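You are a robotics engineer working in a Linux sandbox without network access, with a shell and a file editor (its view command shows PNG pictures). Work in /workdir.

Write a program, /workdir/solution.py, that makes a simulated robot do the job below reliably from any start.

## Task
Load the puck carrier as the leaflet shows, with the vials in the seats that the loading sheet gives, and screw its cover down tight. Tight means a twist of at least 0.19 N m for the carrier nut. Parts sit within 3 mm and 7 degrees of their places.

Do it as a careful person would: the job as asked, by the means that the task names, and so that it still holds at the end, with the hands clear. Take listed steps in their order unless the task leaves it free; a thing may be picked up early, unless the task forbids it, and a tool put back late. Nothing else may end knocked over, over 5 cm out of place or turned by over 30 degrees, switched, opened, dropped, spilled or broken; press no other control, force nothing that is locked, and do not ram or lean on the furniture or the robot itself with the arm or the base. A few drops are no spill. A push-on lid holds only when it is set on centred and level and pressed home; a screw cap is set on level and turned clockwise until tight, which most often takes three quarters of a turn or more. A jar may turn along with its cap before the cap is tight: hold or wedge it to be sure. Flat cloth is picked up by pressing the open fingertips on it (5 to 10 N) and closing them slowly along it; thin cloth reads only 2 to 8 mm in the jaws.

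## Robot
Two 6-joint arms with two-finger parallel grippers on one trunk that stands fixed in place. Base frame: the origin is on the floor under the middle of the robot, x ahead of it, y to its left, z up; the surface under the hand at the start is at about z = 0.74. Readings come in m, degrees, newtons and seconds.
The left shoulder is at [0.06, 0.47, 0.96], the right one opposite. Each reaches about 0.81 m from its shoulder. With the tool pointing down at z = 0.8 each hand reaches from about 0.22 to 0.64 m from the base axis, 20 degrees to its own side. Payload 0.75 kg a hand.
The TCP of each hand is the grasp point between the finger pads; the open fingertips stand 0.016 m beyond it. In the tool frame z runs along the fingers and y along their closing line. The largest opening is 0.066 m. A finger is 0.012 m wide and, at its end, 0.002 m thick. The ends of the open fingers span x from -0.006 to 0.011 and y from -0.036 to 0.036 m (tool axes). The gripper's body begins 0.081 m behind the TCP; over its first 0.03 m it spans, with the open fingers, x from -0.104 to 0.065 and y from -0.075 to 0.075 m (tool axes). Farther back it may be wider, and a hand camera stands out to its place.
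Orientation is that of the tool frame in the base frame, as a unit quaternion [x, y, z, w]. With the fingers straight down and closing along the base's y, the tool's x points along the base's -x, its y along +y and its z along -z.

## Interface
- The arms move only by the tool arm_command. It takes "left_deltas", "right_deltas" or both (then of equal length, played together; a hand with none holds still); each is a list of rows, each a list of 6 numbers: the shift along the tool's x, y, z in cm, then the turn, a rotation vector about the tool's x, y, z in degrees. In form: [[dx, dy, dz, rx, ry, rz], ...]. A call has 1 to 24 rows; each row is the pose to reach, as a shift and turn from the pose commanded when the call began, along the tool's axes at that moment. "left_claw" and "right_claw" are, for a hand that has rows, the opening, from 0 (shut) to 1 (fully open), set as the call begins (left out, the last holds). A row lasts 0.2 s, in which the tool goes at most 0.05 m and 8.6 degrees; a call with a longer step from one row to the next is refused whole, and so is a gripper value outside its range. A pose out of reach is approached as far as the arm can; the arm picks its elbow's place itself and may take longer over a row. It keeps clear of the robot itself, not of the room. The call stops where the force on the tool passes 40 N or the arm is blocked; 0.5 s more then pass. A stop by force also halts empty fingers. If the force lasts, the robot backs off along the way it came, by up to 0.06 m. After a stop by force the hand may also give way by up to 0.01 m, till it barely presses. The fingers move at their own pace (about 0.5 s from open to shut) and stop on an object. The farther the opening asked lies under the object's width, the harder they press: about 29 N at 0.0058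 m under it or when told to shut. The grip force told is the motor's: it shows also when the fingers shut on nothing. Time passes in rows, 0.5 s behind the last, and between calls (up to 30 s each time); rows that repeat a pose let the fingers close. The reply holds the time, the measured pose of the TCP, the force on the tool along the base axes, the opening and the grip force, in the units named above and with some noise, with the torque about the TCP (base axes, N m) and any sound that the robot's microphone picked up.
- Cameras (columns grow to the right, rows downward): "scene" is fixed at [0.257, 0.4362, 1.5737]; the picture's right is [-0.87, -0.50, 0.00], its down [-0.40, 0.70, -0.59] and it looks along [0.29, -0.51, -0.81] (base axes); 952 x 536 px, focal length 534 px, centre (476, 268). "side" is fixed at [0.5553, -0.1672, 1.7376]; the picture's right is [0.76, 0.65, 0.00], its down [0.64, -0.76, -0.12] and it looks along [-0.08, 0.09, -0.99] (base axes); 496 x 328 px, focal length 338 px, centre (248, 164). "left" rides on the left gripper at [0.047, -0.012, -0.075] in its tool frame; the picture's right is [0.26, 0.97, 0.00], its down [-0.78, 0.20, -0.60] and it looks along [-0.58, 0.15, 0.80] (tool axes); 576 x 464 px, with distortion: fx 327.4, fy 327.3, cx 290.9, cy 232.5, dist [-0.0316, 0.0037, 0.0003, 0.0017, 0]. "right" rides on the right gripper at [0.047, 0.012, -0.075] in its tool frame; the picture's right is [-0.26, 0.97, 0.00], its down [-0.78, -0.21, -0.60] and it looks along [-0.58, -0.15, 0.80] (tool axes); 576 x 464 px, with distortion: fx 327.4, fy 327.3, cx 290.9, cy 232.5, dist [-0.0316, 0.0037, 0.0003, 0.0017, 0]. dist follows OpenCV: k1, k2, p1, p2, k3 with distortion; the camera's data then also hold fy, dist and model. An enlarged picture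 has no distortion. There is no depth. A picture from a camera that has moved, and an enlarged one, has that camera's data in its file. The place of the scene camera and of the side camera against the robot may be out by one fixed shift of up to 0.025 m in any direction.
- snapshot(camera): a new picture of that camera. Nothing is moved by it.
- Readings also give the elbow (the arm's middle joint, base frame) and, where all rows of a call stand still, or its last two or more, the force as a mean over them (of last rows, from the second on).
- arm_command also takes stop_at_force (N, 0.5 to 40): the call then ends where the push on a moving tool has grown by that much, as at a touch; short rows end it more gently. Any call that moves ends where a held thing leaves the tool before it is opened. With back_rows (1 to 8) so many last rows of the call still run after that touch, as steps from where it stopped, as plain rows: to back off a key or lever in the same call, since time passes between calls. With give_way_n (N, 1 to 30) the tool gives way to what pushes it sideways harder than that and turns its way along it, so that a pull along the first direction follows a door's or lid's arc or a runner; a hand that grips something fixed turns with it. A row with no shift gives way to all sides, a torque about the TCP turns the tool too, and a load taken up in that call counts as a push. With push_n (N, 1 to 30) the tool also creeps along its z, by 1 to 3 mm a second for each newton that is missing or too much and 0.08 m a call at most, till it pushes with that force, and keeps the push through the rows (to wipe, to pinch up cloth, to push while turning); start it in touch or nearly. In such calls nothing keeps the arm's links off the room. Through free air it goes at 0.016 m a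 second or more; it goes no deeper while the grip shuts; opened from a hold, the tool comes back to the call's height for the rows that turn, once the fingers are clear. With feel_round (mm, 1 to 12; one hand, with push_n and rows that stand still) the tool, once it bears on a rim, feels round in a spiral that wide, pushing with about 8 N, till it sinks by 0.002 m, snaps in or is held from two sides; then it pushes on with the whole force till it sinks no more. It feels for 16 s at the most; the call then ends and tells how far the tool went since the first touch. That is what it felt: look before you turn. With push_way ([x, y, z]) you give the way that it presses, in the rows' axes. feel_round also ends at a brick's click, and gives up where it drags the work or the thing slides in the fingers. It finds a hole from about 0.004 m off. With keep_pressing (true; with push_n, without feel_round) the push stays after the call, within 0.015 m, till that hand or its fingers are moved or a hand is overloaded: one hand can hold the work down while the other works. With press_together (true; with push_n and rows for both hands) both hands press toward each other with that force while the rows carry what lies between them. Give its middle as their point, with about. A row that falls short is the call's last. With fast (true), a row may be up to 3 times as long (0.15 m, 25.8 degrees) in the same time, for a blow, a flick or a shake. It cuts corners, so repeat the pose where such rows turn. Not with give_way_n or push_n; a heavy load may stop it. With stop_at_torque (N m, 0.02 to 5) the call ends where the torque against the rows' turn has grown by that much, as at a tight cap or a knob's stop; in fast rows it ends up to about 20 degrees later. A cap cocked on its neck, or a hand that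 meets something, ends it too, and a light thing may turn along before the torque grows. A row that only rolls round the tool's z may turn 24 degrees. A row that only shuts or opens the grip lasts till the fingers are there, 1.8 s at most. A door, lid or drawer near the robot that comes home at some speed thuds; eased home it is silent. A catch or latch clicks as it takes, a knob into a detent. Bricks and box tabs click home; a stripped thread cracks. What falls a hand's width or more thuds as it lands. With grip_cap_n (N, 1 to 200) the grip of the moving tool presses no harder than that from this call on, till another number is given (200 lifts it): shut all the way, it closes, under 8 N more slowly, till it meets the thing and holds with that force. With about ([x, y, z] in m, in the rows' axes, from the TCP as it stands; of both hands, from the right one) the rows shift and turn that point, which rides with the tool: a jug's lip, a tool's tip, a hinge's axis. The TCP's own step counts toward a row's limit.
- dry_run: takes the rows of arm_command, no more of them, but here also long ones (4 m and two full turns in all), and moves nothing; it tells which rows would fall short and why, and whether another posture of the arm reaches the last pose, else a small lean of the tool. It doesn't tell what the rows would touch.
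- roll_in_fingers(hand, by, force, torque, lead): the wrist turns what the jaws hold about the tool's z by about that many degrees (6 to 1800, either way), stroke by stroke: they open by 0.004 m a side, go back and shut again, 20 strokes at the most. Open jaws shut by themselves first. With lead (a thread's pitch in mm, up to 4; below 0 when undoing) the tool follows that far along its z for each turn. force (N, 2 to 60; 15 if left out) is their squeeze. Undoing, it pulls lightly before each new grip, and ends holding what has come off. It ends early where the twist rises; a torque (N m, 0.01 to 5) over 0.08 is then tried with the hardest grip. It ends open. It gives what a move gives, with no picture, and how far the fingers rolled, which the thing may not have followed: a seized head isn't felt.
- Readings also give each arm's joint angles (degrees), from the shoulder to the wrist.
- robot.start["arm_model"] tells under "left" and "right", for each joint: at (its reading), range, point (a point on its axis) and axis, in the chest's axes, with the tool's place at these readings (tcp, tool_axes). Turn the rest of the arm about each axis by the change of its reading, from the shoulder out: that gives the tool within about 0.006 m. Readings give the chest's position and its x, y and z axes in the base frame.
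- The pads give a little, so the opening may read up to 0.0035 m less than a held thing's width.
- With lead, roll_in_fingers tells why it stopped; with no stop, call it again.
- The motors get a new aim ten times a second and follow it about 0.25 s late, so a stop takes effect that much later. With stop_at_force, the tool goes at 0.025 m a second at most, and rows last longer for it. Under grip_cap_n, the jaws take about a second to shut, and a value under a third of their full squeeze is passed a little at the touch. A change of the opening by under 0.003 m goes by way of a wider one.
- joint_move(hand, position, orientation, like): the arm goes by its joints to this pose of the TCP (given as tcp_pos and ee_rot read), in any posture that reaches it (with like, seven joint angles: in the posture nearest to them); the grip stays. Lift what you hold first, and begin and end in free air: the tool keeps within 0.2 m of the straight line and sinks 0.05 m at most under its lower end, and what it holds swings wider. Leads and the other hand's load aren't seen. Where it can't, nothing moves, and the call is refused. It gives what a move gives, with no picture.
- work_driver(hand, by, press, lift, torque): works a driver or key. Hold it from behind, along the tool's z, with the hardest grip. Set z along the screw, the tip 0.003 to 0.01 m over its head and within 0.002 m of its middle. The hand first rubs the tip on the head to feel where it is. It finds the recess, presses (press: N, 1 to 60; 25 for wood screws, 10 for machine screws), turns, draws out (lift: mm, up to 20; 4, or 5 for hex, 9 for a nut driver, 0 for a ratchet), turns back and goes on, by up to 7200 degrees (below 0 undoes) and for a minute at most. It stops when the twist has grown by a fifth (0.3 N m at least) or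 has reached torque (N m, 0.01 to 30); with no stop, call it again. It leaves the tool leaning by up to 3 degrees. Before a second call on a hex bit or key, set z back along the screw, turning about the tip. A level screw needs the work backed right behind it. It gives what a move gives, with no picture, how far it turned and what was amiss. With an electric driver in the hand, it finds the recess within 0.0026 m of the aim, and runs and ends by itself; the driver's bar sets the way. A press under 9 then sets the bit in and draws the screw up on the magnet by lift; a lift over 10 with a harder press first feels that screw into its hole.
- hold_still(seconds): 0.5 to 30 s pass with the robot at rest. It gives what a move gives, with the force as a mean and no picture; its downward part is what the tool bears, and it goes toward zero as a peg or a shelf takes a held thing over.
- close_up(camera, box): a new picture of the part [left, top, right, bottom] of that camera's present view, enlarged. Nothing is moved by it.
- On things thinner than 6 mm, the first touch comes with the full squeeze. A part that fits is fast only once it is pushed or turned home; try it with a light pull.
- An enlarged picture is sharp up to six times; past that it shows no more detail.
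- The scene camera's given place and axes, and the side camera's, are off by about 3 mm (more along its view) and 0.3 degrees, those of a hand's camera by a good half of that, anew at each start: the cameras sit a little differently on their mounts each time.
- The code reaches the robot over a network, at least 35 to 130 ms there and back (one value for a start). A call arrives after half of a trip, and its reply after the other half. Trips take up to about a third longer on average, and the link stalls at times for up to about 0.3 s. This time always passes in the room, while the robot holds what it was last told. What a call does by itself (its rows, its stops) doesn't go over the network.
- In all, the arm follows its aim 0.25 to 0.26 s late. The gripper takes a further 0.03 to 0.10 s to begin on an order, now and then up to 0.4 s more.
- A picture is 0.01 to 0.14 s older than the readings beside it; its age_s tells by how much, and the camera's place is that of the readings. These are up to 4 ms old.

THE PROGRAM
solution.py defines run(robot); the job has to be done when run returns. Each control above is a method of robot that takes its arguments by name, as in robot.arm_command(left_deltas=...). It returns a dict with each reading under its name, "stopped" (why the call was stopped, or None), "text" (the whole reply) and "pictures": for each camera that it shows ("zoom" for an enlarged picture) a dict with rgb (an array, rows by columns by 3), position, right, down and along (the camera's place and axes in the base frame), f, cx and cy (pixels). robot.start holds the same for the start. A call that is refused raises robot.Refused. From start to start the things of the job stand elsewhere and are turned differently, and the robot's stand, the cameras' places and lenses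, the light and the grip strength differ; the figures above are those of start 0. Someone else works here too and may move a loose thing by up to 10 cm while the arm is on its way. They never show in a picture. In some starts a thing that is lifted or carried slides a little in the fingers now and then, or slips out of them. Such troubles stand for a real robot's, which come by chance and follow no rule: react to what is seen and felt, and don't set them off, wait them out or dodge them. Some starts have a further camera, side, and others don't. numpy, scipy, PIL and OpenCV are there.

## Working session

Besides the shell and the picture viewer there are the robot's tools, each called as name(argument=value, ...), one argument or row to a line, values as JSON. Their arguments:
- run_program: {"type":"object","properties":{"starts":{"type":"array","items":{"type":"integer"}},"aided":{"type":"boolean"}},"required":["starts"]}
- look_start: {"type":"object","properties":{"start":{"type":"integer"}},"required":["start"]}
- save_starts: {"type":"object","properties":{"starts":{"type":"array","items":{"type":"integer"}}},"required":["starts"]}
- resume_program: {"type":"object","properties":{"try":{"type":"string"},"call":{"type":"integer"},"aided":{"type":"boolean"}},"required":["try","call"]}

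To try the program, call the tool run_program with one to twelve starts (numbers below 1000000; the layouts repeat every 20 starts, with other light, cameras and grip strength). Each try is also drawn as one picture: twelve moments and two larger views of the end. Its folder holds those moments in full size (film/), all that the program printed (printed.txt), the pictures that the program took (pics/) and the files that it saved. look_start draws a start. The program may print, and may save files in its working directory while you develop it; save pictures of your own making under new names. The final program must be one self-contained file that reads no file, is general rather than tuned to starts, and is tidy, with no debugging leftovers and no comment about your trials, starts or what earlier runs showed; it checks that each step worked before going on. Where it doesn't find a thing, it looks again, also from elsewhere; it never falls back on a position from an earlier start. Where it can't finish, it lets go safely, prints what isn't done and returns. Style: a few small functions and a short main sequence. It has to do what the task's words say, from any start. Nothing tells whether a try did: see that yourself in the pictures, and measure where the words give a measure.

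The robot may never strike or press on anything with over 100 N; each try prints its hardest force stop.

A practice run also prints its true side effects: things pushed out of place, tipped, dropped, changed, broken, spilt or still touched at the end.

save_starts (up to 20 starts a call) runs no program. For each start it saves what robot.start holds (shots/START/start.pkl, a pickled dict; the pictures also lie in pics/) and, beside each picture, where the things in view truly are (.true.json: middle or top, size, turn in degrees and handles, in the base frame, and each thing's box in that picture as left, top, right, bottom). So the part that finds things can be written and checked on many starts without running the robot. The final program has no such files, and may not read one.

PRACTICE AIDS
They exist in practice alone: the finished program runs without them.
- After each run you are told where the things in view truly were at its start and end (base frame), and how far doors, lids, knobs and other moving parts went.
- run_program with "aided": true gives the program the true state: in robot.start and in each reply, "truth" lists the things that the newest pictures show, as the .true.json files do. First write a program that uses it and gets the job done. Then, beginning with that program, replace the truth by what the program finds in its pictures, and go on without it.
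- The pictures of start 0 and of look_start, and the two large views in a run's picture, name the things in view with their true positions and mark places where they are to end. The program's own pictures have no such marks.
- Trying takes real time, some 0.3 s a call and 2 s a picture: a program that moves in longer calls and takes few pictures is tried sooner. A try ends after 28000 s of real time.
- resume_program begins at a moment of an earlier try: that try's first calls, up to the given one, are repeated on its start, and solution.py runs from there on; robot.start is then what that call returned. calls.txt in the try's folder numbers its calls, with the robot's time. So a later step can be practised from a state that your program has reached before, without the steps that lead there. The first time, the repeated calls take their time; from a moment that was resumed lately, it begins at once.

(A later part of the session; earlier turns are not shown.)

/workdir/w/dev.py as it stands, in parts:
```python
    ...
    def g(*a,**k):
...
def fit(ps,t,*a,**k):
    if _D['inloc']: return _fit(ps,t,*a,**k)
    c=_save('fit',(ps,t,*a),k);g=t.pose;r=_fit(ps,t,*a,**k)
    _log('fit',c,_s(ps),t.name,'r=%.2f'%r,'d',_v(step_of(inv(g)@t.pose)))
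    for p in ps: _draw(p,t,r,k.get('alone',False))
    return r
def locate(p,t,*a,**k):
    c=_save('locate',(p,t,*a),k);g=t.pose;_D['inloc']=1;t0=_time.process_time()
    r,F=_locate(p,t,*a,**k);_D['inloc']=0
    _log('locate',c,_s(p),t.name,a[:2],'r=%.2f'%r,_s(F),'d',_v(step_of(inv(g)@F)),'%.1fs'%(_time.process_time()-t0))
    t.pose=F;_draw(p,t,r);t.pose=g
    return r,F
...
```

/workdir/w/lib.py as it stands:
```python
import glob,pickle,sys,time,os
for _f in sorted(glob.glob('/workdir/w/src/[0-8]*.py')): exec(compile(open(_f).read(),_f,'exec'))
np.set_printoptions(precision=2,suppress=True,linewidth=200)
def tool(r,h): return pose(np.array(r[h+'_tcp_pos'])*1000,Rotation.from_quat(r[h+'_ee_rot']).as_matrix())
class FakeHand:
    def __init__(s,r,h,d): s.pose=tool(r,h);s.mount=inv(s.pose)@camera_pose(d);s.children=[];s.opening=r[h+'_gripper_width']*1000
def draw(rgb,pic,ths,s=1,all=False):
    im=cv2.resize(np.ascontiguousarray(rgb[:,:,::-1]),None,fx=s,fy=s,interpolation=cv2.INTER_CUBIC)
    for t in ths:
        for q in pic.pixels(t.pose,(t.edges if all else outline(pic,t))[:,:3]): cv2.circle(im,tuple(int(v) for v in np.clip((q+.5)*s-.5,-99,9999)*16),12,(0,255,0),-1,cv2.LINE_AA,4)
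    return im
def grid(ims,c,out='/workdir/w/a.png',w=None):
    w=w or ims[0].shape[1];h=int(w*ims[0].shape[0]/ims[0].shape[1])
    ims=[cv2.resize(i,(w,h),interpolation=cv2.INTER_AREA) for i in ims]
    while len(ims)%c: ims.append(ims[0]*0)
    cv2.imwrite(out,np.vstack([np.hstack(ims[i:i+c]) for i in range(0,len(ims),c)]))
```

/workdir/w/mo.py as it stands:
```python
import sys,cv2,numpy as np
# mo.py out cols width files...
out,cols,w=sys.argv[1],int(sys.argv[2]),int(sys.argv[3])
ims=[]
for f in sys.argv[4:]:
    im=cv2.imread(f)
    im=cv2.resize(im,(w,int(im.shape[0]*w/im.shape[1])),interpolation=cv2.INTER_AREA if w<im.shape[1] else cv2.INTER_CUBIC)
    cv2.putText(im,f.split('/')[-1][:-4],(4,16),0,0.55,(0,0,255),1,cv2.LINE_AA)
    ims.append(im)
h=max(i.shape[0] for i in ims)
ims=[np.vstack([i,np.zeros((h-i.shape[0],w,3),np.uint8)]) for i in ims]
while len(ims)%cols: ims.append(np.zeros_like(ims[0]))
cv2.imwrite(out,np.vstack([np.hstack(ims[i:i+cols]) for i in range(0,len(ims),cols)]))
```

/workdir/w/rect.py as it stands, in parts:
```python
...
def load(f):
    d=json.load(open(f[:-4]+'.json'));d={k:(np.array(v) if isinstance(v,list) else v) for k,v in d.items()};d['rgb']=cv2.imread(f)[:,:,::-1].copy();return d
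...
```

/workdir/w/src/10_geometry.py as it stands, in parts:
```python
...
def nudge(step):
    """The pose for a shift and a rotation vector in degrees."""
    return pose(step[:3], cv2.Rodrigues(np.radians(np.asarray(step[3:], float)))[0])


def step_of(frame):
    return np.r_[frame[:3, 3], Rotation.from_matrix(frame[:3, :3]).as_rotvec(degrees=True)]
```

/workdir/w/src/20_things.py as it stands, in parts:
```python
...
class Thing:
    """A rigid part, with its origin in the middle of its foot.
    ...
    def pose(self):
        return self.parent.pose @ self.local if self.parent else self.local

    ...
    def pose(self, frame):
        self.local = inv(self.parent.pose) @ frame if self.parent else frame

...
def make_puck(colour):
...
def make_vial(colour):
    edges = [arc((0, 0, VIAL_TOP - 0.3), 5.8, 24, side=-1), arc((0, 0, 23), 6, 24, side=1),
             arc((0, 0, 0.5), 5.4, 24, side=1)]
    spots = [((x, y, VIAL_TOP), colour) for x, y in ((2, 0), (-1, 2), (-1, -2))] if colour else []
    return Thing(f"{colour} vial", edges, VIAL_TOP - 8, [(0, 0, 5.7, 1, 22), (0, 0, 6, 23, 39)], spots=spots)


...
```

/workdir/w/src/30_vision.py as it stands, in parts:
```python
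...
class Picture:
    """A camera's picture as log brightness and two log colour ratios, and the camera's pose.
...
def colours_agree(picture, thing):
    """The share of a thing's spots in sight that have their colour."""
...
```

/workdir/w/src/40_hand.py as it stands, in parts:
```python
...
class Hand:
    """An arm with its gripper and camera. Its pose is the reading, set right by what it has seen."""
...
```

```bash
cd /workdir && ls runs/011_start0 && awk '$1>=640' runs/011_start0/log.txt | cut -c1-200
```

```text
calls.pkl
calls.txt
film
film.png
log.txt
ov
pics
printed.txt
raw
solution.py
 641.2     steer [0.0 0.0 45.0] left [1.0 -1.0 3.8] F [-0.2 -0.8 -0.6] w 17.1
 642.2    claw call#556 66.0 -> 66.0 0.1
 642.2    locate c252 P108 carrier (20, 6) r=0.52 [336.5 -1.9 742.5 -157.3 0.9] d [-0.1 0.4 0.2 -0.9 -0.1 1.5] 0.2s
 642.2    fit c253 (P108) green vial r=0.67 d [0.2 0.1 -1.1 -0.8 0.7 0.0]
 642.2  fit_cover left cover carrier
 642.2   pick_up left cover  56
 642.2    take_hold left cover  56 28 False
 643.4     claw call#558 66.0 -> 64.9 0.0
 643.4     approach left cover  False
 643.4      find left cover
 643.4       move left [542.3 260.5 917.0 156.5 175.0]
 646.2       locate c254 P109 cover (40, 12) r=0.47 [602.9 229.8 758.9 97.2 1.0] d [-7.2 -4.9 -0.1 -0.7 0.8 1.8] 0.2s
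 646.2      move left [600.7 233.7 885.0 97.2 160.0] [600.7 233.7 799.6 97.2 160.0]
 650.2      locate c255 P110 cover (20, 6) r=0.44 [600.0 228.3 758.0 -83.3 0.7] d [3.2 -1.3 0.3 -0.7 -0.1 -0.5] 0.1s
 650.2      move left [600.4 230.5 799.9 96.7 160.0]
 651.3      locate c256 P111 cover (20, 6) r=0.43 [600.9 229.1 758.0 -83.3 0.3] d [-0.5 0.3 0.1 -0.2 0.1 0.0] 0.1s
 651.3      move left [600.8 231.0 799.9 96.7 160.0]
 652.4      locate c257 P112 cover (20, 6) r=0.46 [600.7 228.8 757.3 -83.3 0.2] d [0.2 -0.3 -0.8 -0.2 -0.2 -0.1] 0.1s
 653.4     claw call#567 66.0 -> 64.9 0.1
 653.4     move left [600.6 230.9 794.2 96.7 160.0]
 655.5     steer [-1.6 0.5 -16.2] left [-2.6 -1.3 -0.2] F [0.8 -0.4 0.5] w 64.9
 655.5     settle left [1.5 0.0 10.0] [600.8 228.9 761.3] 0.70
 656.5      steer [-2.6 -1.3 -8.2] left [-0.2 -0.2 -0.3] F [1.2 -0.3 0.4] w 64.9
 658.0     claw call#571 0.0 -> 56.0 28.7
 660.8    steer [0.0 0.0 40.0] left [3.7 -0.8 9.3] F [3.0 -0.6 -1.7] w 56.0
 660.8   put_in left cover carrier [0.0 0.0 58.0 0.0 0.0] (20.00,12.00)
 660.8    move right [397.1 9.7 885.0 -125.7 165.0] [245.0 -158.5 935.6 -120.7 142.0]
 663.9    move left [597.0 231.9 885.0 96.5 160.1] [339.2 -2.1 885.0 22.3 159.3] [339.2 -2.1 853.9 22.3 159.3]
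 668.5    line_up left cover carrier [0.0 0.0 58.0 0.0 0.0] 23.00 False
 668.5     sight left cover carrier False
 668.5      locate c258 P113 carrier (20, 6) r=0.27 [334.4 2.5 742.0 -158.3 0.5] d [0.4 -6.3 -0.2 -0.5 -0.3 -1.0] 0.2s
 668.5      locate c259 P114 carrier (45, 12) r=0.51 [345.8 -8.1 740.6 -161.4 1.8] d [-6.1 7.9 -1.6 1.7 0.5 -4.1] 0.3s
 668.5      fit c260 (P114) carrier r=0.59 d [-0.2 -0.1 -0.2 0.1 -0.1 -0.0]
 668.5      locate c261 P114 cover (30, 10) r=0.57 [346.2 -6.6 839.6 -156.4 2.4] d [-2.9 4.4 -0.1 0.0 0.3 0.7] 0.1s
 668.5      fit c262 (P114) cover r=0.58 d [-0.0 0.0 0.0 0.0 0.0 -0.0]
 668.5      -> True
 668.5     move left [335.0 0.9 839.0 21.6 158.9]
 670.7     settle left [5.5 4.2 12.8] [337.2 -3.2 823.2] 0.45
 671.5      steer [-2.5 -3.3 1.9] left [-0.2 -2.5 1.9] F [0.9 -1.5 -1.3] w 56.0
 672.4      steer [-0.2 -2.5 1.9] left [1.3 -0.6 0.8] F [-0.7 0.2 -1.7] w 56.0
 673.2      steer [1.3 -0.6 0.0] left [0.3 1.1 -2.1] F [-1.6 2.7 -0.9] w 56.0
 674.0      steer [0.3 1.1 -1.3] left [-1.6 1.2 -1.3] F [2.0 -3.1 -0.3] w 56.0
 674.8      steer [-1.6 1.2 -1.3] left [-0.5 -0.2 0.4] F [2.7 -3.8 -2.3] w 56.0
 675.6      steer [-0.5 -0.2 0.0] left [-0.1 -0.4 -0.2] F [2.3 -3.4 -2.4] w 56.0
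 675.6     sight left cover carrier False
 675.6      locate c263 P115 carrier (20, 6) r=0.27 [334.4 2.6 741.9 -158.4 0.5] d [0.3 -6.4 -0.4 -0.4 -0.2 -1.1] 0.2s
 675.6      locate c264 P116 carrier (45, 12) r=0.50 [346.8 -7.9 740.7 -161.6 1.7] d [-7.1 8.0 -1.5 1.6 0.6 -4.3] 0.3s
 675.6      fit c265 (P116) carrier r=0.57 d [-0.1 -0.1 -0.2 0.0 -0.1 0.0]
 675.6      locate c266 P116 cover (30, 10) r=0.60 [336.9 -3.3 823.3 -156.9 0.4] d [0.6 0.3 0.3 0.1 -0.2 0.1] 0.2s
 675.6      fit c267 (P116) cover r=0.60 d [0.0 0.0 0.0 0.0 -0.0 0.0]
 675.6      -> True
 675.6     settle left [4.8 4.6 12.7] [337.2 -3.2 823.2] 0.45
 675.6    lower left cover [337.2 -3.2 800.2 -157.3 0.0] 13.00
 675.6     push left [4.8 4.6 12.7] [337.2 -3.2 813.2]
 678.2      steer [0.3 0.2 -10.1] left [-0.8 2.3 -4.0] F [1.7 -0.6 1.6] w 56.0
 679.0      -> [-0.8 2.3 -4.0]
 679.0     -> 16.89
 679.0    line_up left cover carrier [0.0 0.0 58.0 0.0 0.0] 15.00 False
 679.0     sight left cover carrier False
 679.0      locate c268 P117 carrier (20, 6) r=0.26 [334.3 2.0 741.5 -158.5 0.4] d [0.6 -5.9 -0.8 -0.3 -0.3 -1.2] 0.2s
 679.0      locate c269 P118 carrier (45, 12) r=0.48 [347.1 -7.9 740.7 -161.6 1.8] d [-7.3 8.2 -1.5 1.7 0.6 -4.3] 0.3s
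 679.0      fit c270 (P118) carrier r=0.57 d [-0.1 -0.1 -0.2 0.1 -0.1 0.0]
 679.0      locate c271 P118 cover (30, 10) r=0.57 [337.3 -5.0 818.1 -157.0 1.0] d [0.0 0.8 1.0 0.2 0.2 -0.1] 0.2s
 679.0      fit c272 (P118) cover r=0.57 d [0.0 0.0 0.0 0.0 -0.0 0.0]
 679.0      -> True
 679.0     move left [335.1 2.2 829.7 21.6 158.9]
 680.9     settle left [4.4 5.4 11.8] [337.2 -3.2 815.2] 0.45
 681.7      steer [0.1 2.4 -4.1] left [-0.9 2.3 -2.7] F [2.0 -2.8 6.2] w 56.0
 682.5      steer [-0.9 2.3 -2.7] left [-0.7 2.0 -2.7] F [3.3 -4.5 4.1] w 56.0
 683.3      steer [-0.7 2.0 -2.7] left [-0.3 1.5 -2.9] F [2.8 -4.7 4.6] w 56.0
 684.1      steer [-0.3 1.5 -2.9] left [-0.1 1.0 -2.8] F [3.4 -4.7 6.8] w 56.0
 685.0      steer [-0.1 1.0 -2.8] left [-0.1 0.9 -2.8] F [2.8 -2.5 8.1] w 56.0
 685.8      steer [-0.1 0.9 -2.8] left [-0.0 1.0 -2.8] F [1.9 -2.8 11.0] w 56.0
 686.6      steer [-0.0 1.0 -2.8] left [-0.0 1.0 -2.8] F [1.4 -1.9 11.8] w 56.0
 687.4      steer [-0.0 1.0 -2.8] left [-0.0 0.9 -2.8] F [1.3 -2.8 13.5] w 56.0
 687.4     sight left cover carrier False
 687.4      locate c273 P119 carrier (20, 6) r=0.24 [334.3 2.3 741.7 -158.5 0.5] d [0.6 -6.1 -0.6 -0.5 -0.0 -1.2] 0.2s
 687.4      locate c274 P120 carrier (45, 12) r=0.49 [347.7 -8.0 740.5 -161.6 1.8] d [-7.9 8.5 -1.7 1.7 0.5 -4.3] 0.3s
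 687.4      fit c275 (P120) carrier r=0.57 d [-0.1 -0.1 -0.2 0.1 -0.1 0.0]
 687.4      locate c276 P120 cover (30, 10) r=0.56 [337.1 -3.4 817.4 -157.2 2.6] d [-0.1 -0.7 -0.6 0.1 0.1 0.1] 0.2s
 687.4      fit c277 (P120) cover r=0.56 d [-0.0 -0.1 -0.1 -0.0 -0.0 0.0]
 687.4      -> True
 687.4     move left [335.3 1.4 830.3 21.5 158.8]
 689.3     settle left [4.8 4.7 12.3] [337.2 -3.2 815.2] 0.45
 690.1      steer [0.1 0.1 -1.9] left [-0.4 -2.5 10.4] F [2.2 -3.7 3.2] w 56.0
 691.1      steer [-0.4 -2.5 10.4] left [-0.1 -2.9 4.1] F [1.3 -2.6 -3.3] w 56.0
 692.0      steer [-0.1 -2.9 4.1] left [2.1 -2.8 -2.2] F [-4.2 3.2 -1.1] w 56.0
 692.8      steer [2.1 -2.8 -2.2] left [0.3 0.4 -1.8] F [-3.4 4.6 1.0] w 56.0
 693.6      steer [0.3 0.4 -1.8] left [0.1 0.7 -1.8] F [-3.5 4.8 1.3] w 56.0
 694.4      steer [0.1 0.7 -1.8] left [0.0 0.9 -1.6] F [-0.1 -0.8 4.4] w 56.0
 695.2      steer [0.0 0.9 -1.6] left [-0.1 1.1 -1.6] F [-0.3 -1.3 6.2] w 56.0
 696.1      steer [-0.1 1.1 -1.6] left [-0.2 1.3 -1.6] F [1.8 -1.9 8.5] w 56.0
 696.1     sight left cover carrier False
 696.1      locate c278 P121 carrier (20, 6) r=0.25 [334.4 2.6 741.7 -158.4 0.5] d [0.3 -6.4 -0.6 -0.5 -0.1 -1.1] 0.2s
 696.1      locate c279 P122 carrier (45, 12) r=0.39 [348.1 -8.1 740.2 -161.7 1.8] d [-8.2 8.8 -2.0 1.7 0.6 -4.4] 0.4s
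 696.1      fit c280 (P122) carrier r=0.47 d [-0.1 -0.1 -0.2 0.1 -0.1 -0.0]
 696.1      locate c281 P122 cover (30, 10) r=0.60 [337.2 -5.1 817.3 -157.4 3.6] d [0.4 0.6 0.5 0.1 3.1 0.5] 0.2s
 696.1      fit c282 (P122) cover r=0.61 d [-0.0 0.2 0.2 0.1 0.2 -0.1]
 696.1      -> True
 696.1     move left [336.0 2.5 829.6 21.2 155.5]
 698.0     settle left [4.2 5.4 11.8] [337.2 -3.2 815.2] 0.45
 698.9      steer [-0.3 1.2 -2.7] left [-0.3 1.2 -2.7] F [2.8 -4.2 3.9] w 56.0
 699.7      steer [-0.3 1.2 -2.7] left [-0.3 1.2 -2.7] F [2.5 -5.4 5.0] w 56.0
 700.5      steer [-0.3 1.2 -2.7] left [-0.2 1.0 -2.8] F [1.9 -4.0 6.5] w 56.0
 701.3      steer [-0.2 1.0 -2.8] left [-0.3 1.0 -2.8] F [2.7 -4.1 9.5] w 56.0
 702.1      steer [-0.3 1.0 -2.8] left [-0.3 0.9 -2.7] F [1.4 -3.8 8.8] w 56.0
 703.0      steer [-0.3 0.9 -2.7] left [-0.6 -1.6 3.7] F [-0.2 -3.8 1.4] w 56.0
 703.8      steer [-0.6 -1.6 3.7] left [-0.2 -1.8 3.6] F [-0.6 -2.3 -3.7] w 56.0
 704.6      steer [-0.2 -1.8 3.6] left [-0.3 -1.9 0.1] F [-1.9 0.1 -2.4] w 56.0
 704.6     sight left cover carrier False
 704.6      locate c283 P123 carrier (20, 6) r=0.24 [334.6 2.8 742.1 -158.5 0.6] d [0.1 -6.5 -0.1 -0.6 0.1 -1.2] 0.3s
 704.6      locate c284 P124 carrier (45, 12) r=0.48 [348.2 -8.4 740.1 -161.7 1.8] d [-8.1 9.1 -2.1 1.8 0.5 -4.4] 0.3s
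 704.6      fit c285 (P124) carrier r=0.57 d [-0.1 -0.1 -0.2 0.1 -0.1 0.0]
 704.6      locate c286 P124 cover (30, 10) r=0.54 [337.5 -1.0 814.8 -157.1 1.3] d [-0.2 -0.2 -0.4 -0.1 0.6 -0.2] 0.2s
 704.6      fit c287 (P124) cover r=0.54 d [-0.0 -0.0 -0.0 -0.0 -0.0 0.0]
 704.6      -> True
 704.6     move left [336.0 2.3 830.0 21.4 155.0]
 706.5     settle left [4.5 5.2 12.1] [337.2 -3.2 815.2] 0.45
 707.4      steer [1.7 -2.4 -2.4] left [-0.3 -0.1 0.8] F [-3.3 4.4 0.0] w 56.0
 707.4     sight left cover carrier False
 707.4      locate c288 P125 carrier (20, 6) r=0.25 [334.7 3.0 742.4 -158.4 0.7] d [-0.1 -6.6 0.2 -0.6 0.2 -1.1] 0.2s
 707.4      locate c289 P126 carrier (45, 12) r=0.48 [348.3 -8.5 739.9 -161.7 1.8] d [-8.2 9.2 -2.3 1.7 0.5 -4.4] 0.3s
 707.4      fit c290 (P126) carrier r=0.56 d [-0.1 -0.1 -0.2 0.1 -0.1 -0.0]
 707.4      locate c291 P126 cover (30, 10) r=0.57 [337.6 -2.9 814.2 -157.5 0.6] d [-0.2 -0.1 -0.2 0.1 -0.2 0.0] 0.2s
 707.4      fit c292 (P126) cover r=0.57 d [-0.0 -0.0 -0.0 -0.0 -0.0 0.0]
 707.4      -> True
 707.4     settle left [4.8 5.1 12.2] [337.2 -3.2 815.2] 0.45
 709.3      steer [-0.4 -0.2 0.0] left [-0.4 -0.2 0.3] F [-4.0 4.1 -0.8] w 56.0
 709.3    lower left cover [337.2 -3.2 800.2 -157.3 0.0] 5.00
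 709.3     push left [4.8 5.1 12.2] [337.2 -3.2 805.2]
 710.5      steer [-0.4 -0.2 -8.7] left [-1.2 -0.2 -3.0] F [0.5 2.0 3.4] w 56.0
 711.3      -> [-1.2 -0.2 -3.0]
 711.3     -> 7.89
 711.3    lower left cover [337.2 -3.2 800.2 -157.3 0.0] -8
 711.3     push left [4.8 5.1 12.2] [337.2 -3.2 792.2]
 713.1      steer [-1.1 -0.3 -15.9] left [-1.2 -0.0 -14.0] F [-3.1 9.3 15.3] w 56.0
 714.0      -> [-1.2 -0.0 -14.0]
 714.0     -> 6.09
 714.0    -> 6.09
 714.0   leave left cover carrier [0.0 0.0 58.0 0.0 0.0]
 714.0    let_go left 63.00 45
 715.7     claw call#632 63.0 -> 62.5 0.1
 717.9     steer [0.0 0.0 45.0] left [-2.7 0.7 4.3] F [1.1 -1.0 -2.0] w 62.5
 719.3    claw call#634 66.0 -> 65.8 0.2
 719.3    locate c293 P127 carrier (20, 6) r=0.30 [334.4 2.9 741.1 -158.1 0.2] d [0.2 -6.7 -1.2 -0.2 0.1 -0.8] 0.3s
 719.3    fit c294 (P128) cover r=0.18 d [0.0 -0.9 -1.6 0.6 0.1 1.4]
 719.3  fit_nut left nut carrier
 719.3   pick_up left nut  25
 719.3    take_hold left nut  25 28 False
 720.6     claw call#637 66.0 -> 65.8 0.1
 720.6     approach left nut  False
 720.6      find left nut
 720.6       move left [340.7 1.7 885.0 21.8 154.4] [493.5 245.9 885.0 152.7 175.0] [493.5 245.9 880.8 152.7 175.0]
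 726.1       locate c295 P129 nut (40, 12) r=0.41 [530.0 222.9 753.2 -95.8 0.0] d [3.3 -1.9 1.2 -0.0 0.0 5.9] 0.1s
 726.1      move left [491.2 242.7 885.0 152.7 173.7] [530.0 222.9 885.0 152.3 180.0] [530.0 222.9 800.2 152.3 180.0]
 728.3      locate c296 P130 nut (20, 6) r=0.38 [529.4 221.4 751.2 -30.9 0.0] d [0.2 -1.6 -2.0 0.0 0.0 -3.2] 0.0s
 729.5     claw call#642 41.0 -> 40.5 0.1
 729.5     move left [529.4 221.4 793.2 152.1 180.0]
 731.5     steer [0.1 -0.1 -12.8] left [-0.8 0.4 -2.2] F [0.2 0.7 0.4] w 40.5
 731.5     settle left [1.5 0.0 10.0] [528.1 222.1 760.2] 0.70
 732.5      steer [-0.8 0.4 -10.2] left [0.1 0.0 0.3] F [0.3 -0.4 0.6] w 40.5
 733.5     claw call#646 0.0 -> 23.5 28.9
 736.4    steer [0.0 0.0 40.0] left [1.6 -1.4 6.1] F [-0.4 0.5 -0.6] w 23.5
 736.4   move right [245.0 -158.5 952.6 -120.7 142.0]
 737.2   move left [528.1 222.5 885.0 152.3 178.7] [336.9 -2.8 885.0 120.5 178.9] [336.9 -2.8 858.7 120.5 178.9]
 741.5   line_up left nut carrier [0.0 0.0 75.0 97.7 0.0] 6 False
 741.5    sight left nut carrier False
 741.5     locate c297 P131 carrier (20, 6) r=0.27 [335.5 1.0 743.7 -158.4 0.5] d [-0.1 -4.5 1.4 0.4 0.3 -1.1] 0.3s
 741.5     locate c298 P132 carrier (45, 12) r=0.35 [344.3 -9.0 739.4 -161.2 1.9] d [-4.3 8.1 -2.8 1.8 0.4 -3.9] 0.4s
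 741.5     fit c299 (P132) carrier r=0.46 d [-0.1 -0.0 -0.2 0.1 -0.1 0.0]
 741.5     locate c300 P132 nut (30, 10) r=0.30 [343.9 -2.8 840.5 -64.8 2.1] d [4.1 -0.4 -1.2 0.2 -0.9 -5.0] 0.1s
 741.5     fit c301 (P132) nut r=0.30 d [-0.0 0.2 -0.1 0.1 -0.3 0.0]
 741.5     -> False
 741.5    !! Trouble('the nut is not to be seen over its place')
 741.5  cpu 66.750187591
```

View /workdir/start0/pics/000_scene.png

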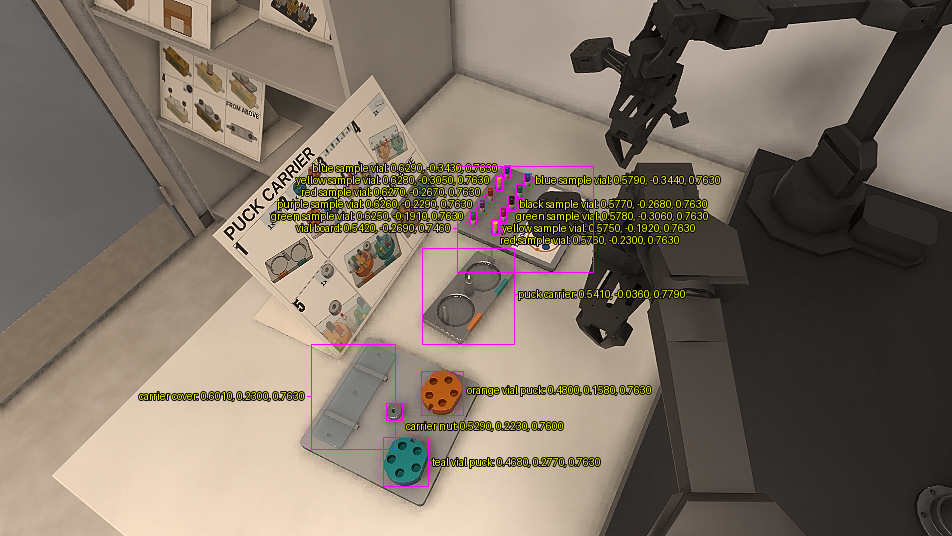

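View /workdir/runs/011_start1/ov/023.jpg

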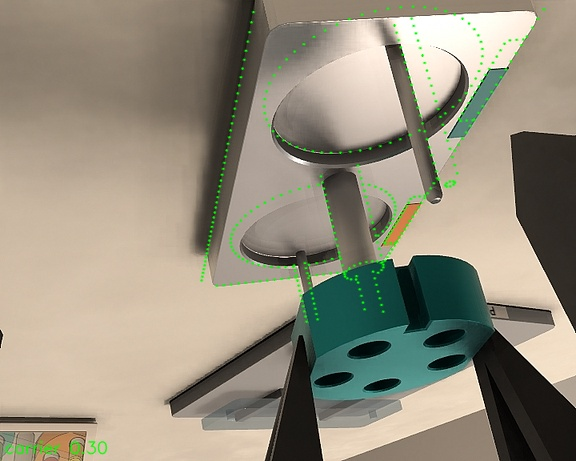

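```bash
cd /workdir && cat >> w/lib.py <<'EOF'
def remake(name):
    w=name.split()
    return {'carrier':make_carrier,'cover':make_cover,'nut':make_nut,'board':make_board}[w[-1]]() if w[-1] in('carrier','cover','nut','board') else make_puck(w[0]) if w[-1]=='puck' else make_vial(w[0]) if w[-1]=='vial' else None
def load_case(run,k):
    """-> name,args,kwargs with fresh models"""
    d=f'/workdir/runs/{run}/raw/';name,a,kw=pickle.load(open(d+'c%04d.pkl'%k,'rb'));memo={}
    def un(o):
        if isinstance(o,dict) and '@' in o:
            if id(o) in memo: return memo[id(o)]
            c=o['@']
            if c=='Thing':
                t=remake(o['name']);fresh=t is not None;t=t or Thing.__new__(Thing);memo[id(o)]=t
                for k,v in o.items():
                    if k!='@' and (not fresh or k in('parent','local','children')): t.__dict__[k]=un(v)
                return t
            if c=='Hand':
                t=memo[id(o)]=Hand.__new__(Hand)
                for k,v in o.items():
                    if k!='@': t.__dict__[k]=un(v)
                return t
            rgb=cv2.imread(d+'%03d.png'%o['id'])[:,:,::-1]
            P=o['pose']
            t=memo[id(o)]=Picture(dict(rgb=rgb,f=o['focal'][0],fy=o['focal'][1],cx=o['centre'][0]+.5,cy=o['centre'][1]+.5,dist=o['distortion'],position=P[:3,3]/1000,right=P[:3,0],down=P[:3,1],along=P[:3,2]))
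            t.hands=un(o['hands']);t.rgb=rgb;t.id=o['id']
            return t
        if isinstance(o,(list,tuple)): return type(o)(un(x) for x in o)
        return o
    return name,un(a),kw
def cases(run,pat=''):
    import re
    return [(int(m[1]),l.strip()) for l in open(f'/workdir/runs/{run}/log.txt') for m in [re.search(r'(?:fit|locate) c(\d+) ',l)] if m and re.search(pat,l)]
EOF
tail -5 runs/011_start1/log.txt | cut -c1-200; python3 w/mo.py w/a.png 3 576 runs/011_start0/ov/{113,114,127,130,131,132}.jpg
```

```text
 108.3     sight left teal puck carrier True
 108.3      locate c29 P23 carrier (45, 12) r=0.30 [295.8 -12.7 740.3 -138.7 2.1] d [38.1 -13.9 1.6 1.9 -1.1 2.2] 0.2s
 108.3      -> False
 108.3     !! Trouble('the teal puck is not to be seen over its place')
 108.3  cpu 23.479820531
```

View /workdir/w/a.png

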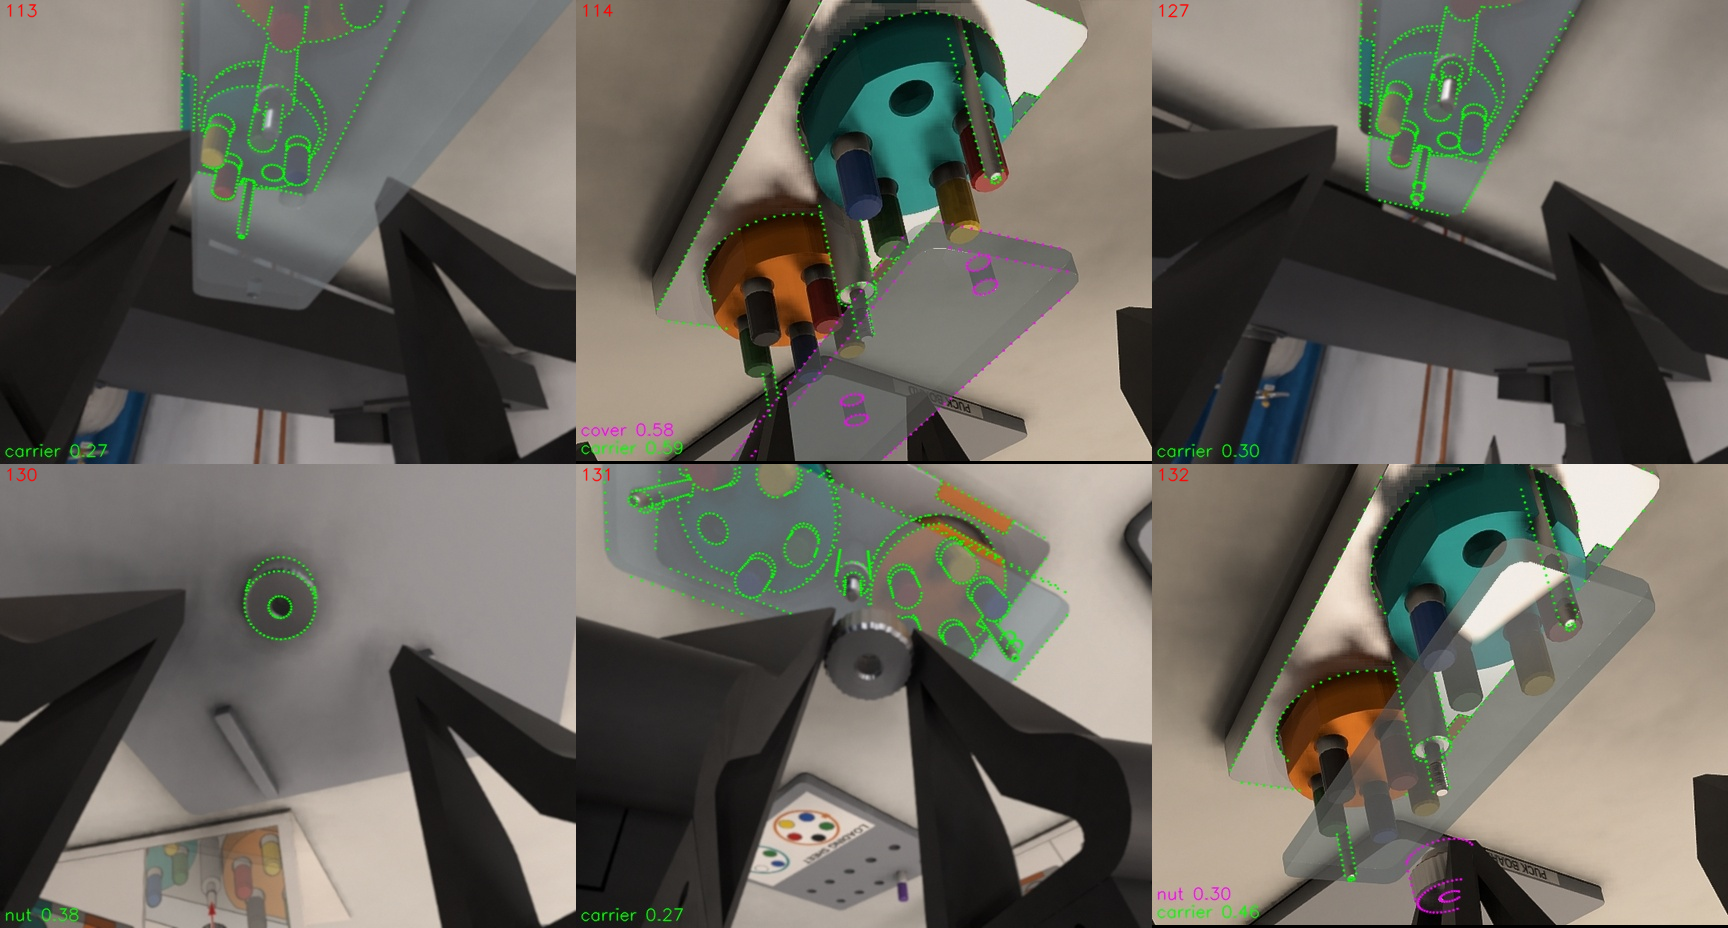

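```bash
cd /workdir && sed -n '/draw_near/,$p' runs/011_start1/log.txt | grep -v "claw\|settle\|approach\|take_hold\|let_go" | cut -c1-170
```

```text
  31.1  draw_near right carrier -14.97
  31.1   find right carrier
  31.1    move right [491.9 -94.3 910.6 -139.0 175.0]
  33.9    locate c20 P14 carrier (40, 12) r=0.58 [541.6 -47.7 741.2 -88.5 1.4] d [-5.9 2.7 1.2 1.4 0.2 3.3] 0.2s
  35.1     move right [537.5 -47.8 885.0 -103.5 162.0] [537.5 -47.8 848.0 -103.5 162.0]
  37.6     locate c21 P15 carrier (20, 6) r=0.69 [538.9 -48.8 736.0 -87.0 0.7] d [0.6 1.5 -4.0 0.7 -0.1 1.5] 0.1s
  37.6     move right [537.6 -48.3 843.9 -103.6 162.0]
  38.8     locate c22 P16 carrier (20, 6) r=0.67 [537.5 -48.5 735.9 -87.3 0.2] d [-0.1 0.0 -0.1 -0.2 0.1 -0.3] 0.1s
  38.8     move right [537.9 -48.4 843.9 -103.6 162.0]
  40.0     locate c23 P17 carrier (20, 6) r=0.68 [538.0 -48.5 736.0 -87.4 0.1] d [-0.2 0.2 0.2 0.0 0.0 -0.0] 0.1s
  41.4    move right [538.0 -48.2 839.0 -103.6 162.0]
  44.9    steer [-1.4 1.7 -56.9] left [-3.7 -3.3 -12.5] F [0.6 0.3 0.8] w 29.9
  46.4     steer [-3.7 -3.3 -20.5] left [-1.8 -0.5 -6.6] F [0.8 0.6 1.6] w 29.9
  47.4     steer [-1.8 -0.5 -6.6] left [-0.3 0.3 1.0] F [0.5 0.5 0.6] w 29.9
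  48.4   push right [1.5 0.0 10.0] [390.6 -15.8 762.5]
  53.6    steer [-146.9 30.3 0.0] left [-35.1 22.2 1.5] F [11.5 0.5 3.6] w 13.9
  54.9    -> [-35.1 22.2 1.5]
  59.0    steer [0.0 0.0 70.0] left [3.9 2.3 17.5] F [-0.2 0.6 -1.2] w 29.8
  60.0   locate c24 P18 carrier (25, 40) r=0.66 [427.2 -35.9 736.8 -105.5 0.3] d [-4.7 1.7 -3.2 -0.2 0.1 -17.5] 0.3s
  61.4     move right [428.2 -34.5 844.9 -110.3 170.0]
  62.4     locate c25 P19 carrier (20, 6) r=0.66 [429.9 -37.6 738.4 -106.3 0.3] d [0.7 2.6 1.6 -0.2 -0.3 -0.8] 0.1s
  63.9    move right [431.0 -35.5 841.5 -110.6 170.0]
  67.3    steer [-2.3 -1.5 -58.5] left [0.2 -1.2 0.4] F [0.1 0.4 1.8] w 29.7
  68.4     steer [0.2 -1.2 -7.6] left [-0.7 0.3 -0.9] F [0.8 0.6 1.0] w 29.7
  69.2     steer [-0.7 0.3 -0.9] left [0.9 -0.0 0.9] F [0.6 0.3 1.4] w 29.7
  70.1     steer [0.9 -0.0 0.0] left [1.6 0.7 1.6] F [-2.3 -3.1 0.6] w 29.7
  70.9     steer [1.6 0.7 2.5] left [0.3 1.1 0.5] F [-2.7 -2.7 1.2] w 29.7
  71.8     steer [0.3 1.1 0.0] left [-0.9 0.2 -0.5] F [-2.9 -3.3 0.2] w 29.7
  72.6     steer [-0.9 0.2 0.0] left [0.1 -0.5 0.3] F [-2.1 -2.8 -0.3] w 29.7
  73.7   push right [1.5 0.0 10.0] [297.5 18.6 766.1]
  78.6    steer [-133.3 53.3 0.0] left [-35.7 18.6 1.0] F [8.9 -0.7 -4.5] w 14.0
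  79.8    -> [-35.7 18.6 1.0]
  83.9    steer [0.0 0.0 70.0] left [-2.1 0.7 6.2] F [0.0 0.9 -1.9] w 29.7
  85.0   locate c26 P20 carrier (25, 40) r=0.69 [333.6 0.2 738.7 -140.9 0.4] d [-3.5 0.5 -1.3 -0.2 -0.3 -34.3] 0.4s
  85.0  load_puck left teal puck carrier [45.0 0.0 10.0 0.0 0.0]
  85.0   pick_up left teal puck  58
  86.4      find left teal puck
  86.4       move left [423.6 303.3 896.9 155.4 175.0]
  88.4       locate c27 P21 teal puck (40, 12) r=0.76 [457.3 294.4 750.5 -74.4 0.7] d [-13.3 -7.4 -1.5 0.0 -0.7 2.6] 0.1s
  88.4      move left [456.8 296.0 885.0 105.6 172.0] [456.8 296.0 804.4 105.6 172.0]
  91.9      locate c28 P22 teal puck (20, 6) r=0.73 [459.0 297.6 752.3 -74.3 0.9] d [-0.9 2.6 2.0 -0.5 -0.8 0.1] 0.1s
  93.1     move left [459.2 298.4 801.5 105.7 172.0]
  95.2     steer [-0.7 -1.0 -15.4] left [-0.5 -0.5 -0.9] F [1.0 0.6 1.4] w 65.8
  96.2      steer [-0.5 -0.5 -8.9] left [-0.5 0.2 1.0] F [0.3 -0.4 1.1] w 65.8
 100.6    steer [0.0 0.0 40.0] left [3.7 -1.1 6.0] F [0.3 0.3 -3.4] w 57.8
 100.6   put_in left teal puck carrier [45.0 0.0 10.0 0.0 0.0] (60.00,6.00)
 100.6    move right [336.1 1.4 885.0 -111.1 171.8] [213.3 -186.7 885.0 -118.4 142.0] [213.3 -186.7 884.1 -118.4 142.0]
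 103.7    move left [457.0 298.6 885.0 105.9 173.3] [299.1 -28.5 885.0 39.5 171.9] [299.1 -28.5 853.3 39.5 171.9]
 108.3    line_up left teal puck carrier [45.0 0.0 10.0 0.0 0.0] 63.00 True
 108.3     sight left teal puck carrier True
 108.3      locate c29 P23 carrier (45, 12) r=0.30 [295.8 -12.7 740.3 -138.7 2.1] d [38.1 -13.9 1.6 1.9 -1.1 2.2] 0.2s
 108.3      -> False
 108.3     !! Trouble('the teal puck is not to be seen over its place')
 108.3  cpu 23.479820531
```

```bash
cd /workdir && cat > w/t1.py <<'EOF'
exec(open('/workdir/w/lib.py').read())
for run,k in [('011_start0',k) for k in (252,258,259,293,297,298)]+[('011_start1',29)]:
    n,a,kw=load_case(run,k);p,t=a[:2]
    r,F=locate(*a);t.pose=F
    c=colours_agree(p,t);t.faint=.03
    print(run,k,'%.2f col %.2f'%(r,c),'faint.03 %.2f'%(fit([p],t,a[4])/min(c+.25,1)))
n,a,kw=load_case('011_start1',29);p,t=a[:2];g=t.pose
print(step_of(p.hands[0].skew),p.hands[0].joints)
for pitch in(0,-3,3,-6,6):
    t.pose=p.pose@nudge((0,0,0,pitch,0,0))@inv(p.pose)@g
    r,F=locate(*a);print(pitch,r,step_of(inv(g)@F),step_of(inv(p.hands[0].pose)@g@inv(F)@p.hands[0].pose))
EOF
python3 w/t1.py
```

```text
011_start0 252 0.52 col 1.00 faint.03 0.58
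011_start0 258 0.27 col 0.93 faint.03 0.41
011_start0 259 0.51 col 1.00 faint.03 0.57
011_start0 293 0.30 col 0.83 faint.03 0.43
011_start0 297 0.27 col 0.84 faint.03 0.38
011_start0 298 0.35 col 0.65 faint.03 0.46
011_start1 29 0.30 col 0.90 faint.03 0.37
[ 0.    0.    0.   -4.34 -2.38  0.31] [ 64.5 -11.3 147.5 -38.9   9.4  40.6]
0 0.298656656067678 [ 38.13 -13.88   1.6    1.86  -1.06   2.2 ] [-16.07 -23.71  20.45   0.22  -1.72   2.53]
-3 0.1981530324646441 [37.05 -6.6   8.81 -1.86  2.34 -0.89] [-32.09 -21.26  22.21   0.15   2.89  -1.17]
3 0.5574060915129798 [ 11.88 -23.89 -10.07   1.89  -1.7    2.48] [  3.32 -20.06  -3.97   0.56  -2.33   2.62]
-6 0.11252578362601717 [-73.71   2.07  31.53  -0.78   4.86  -1.98] [ 51.05  18.14 -27.42  -2.07   4.8   -0.88]
6 0.2261031455517164 [  9.38 -25.61 -18.58   2.21  -5.09   1.77] [ 15.64 -20.41  -7.28   0.95  -5.56   1.42]
```

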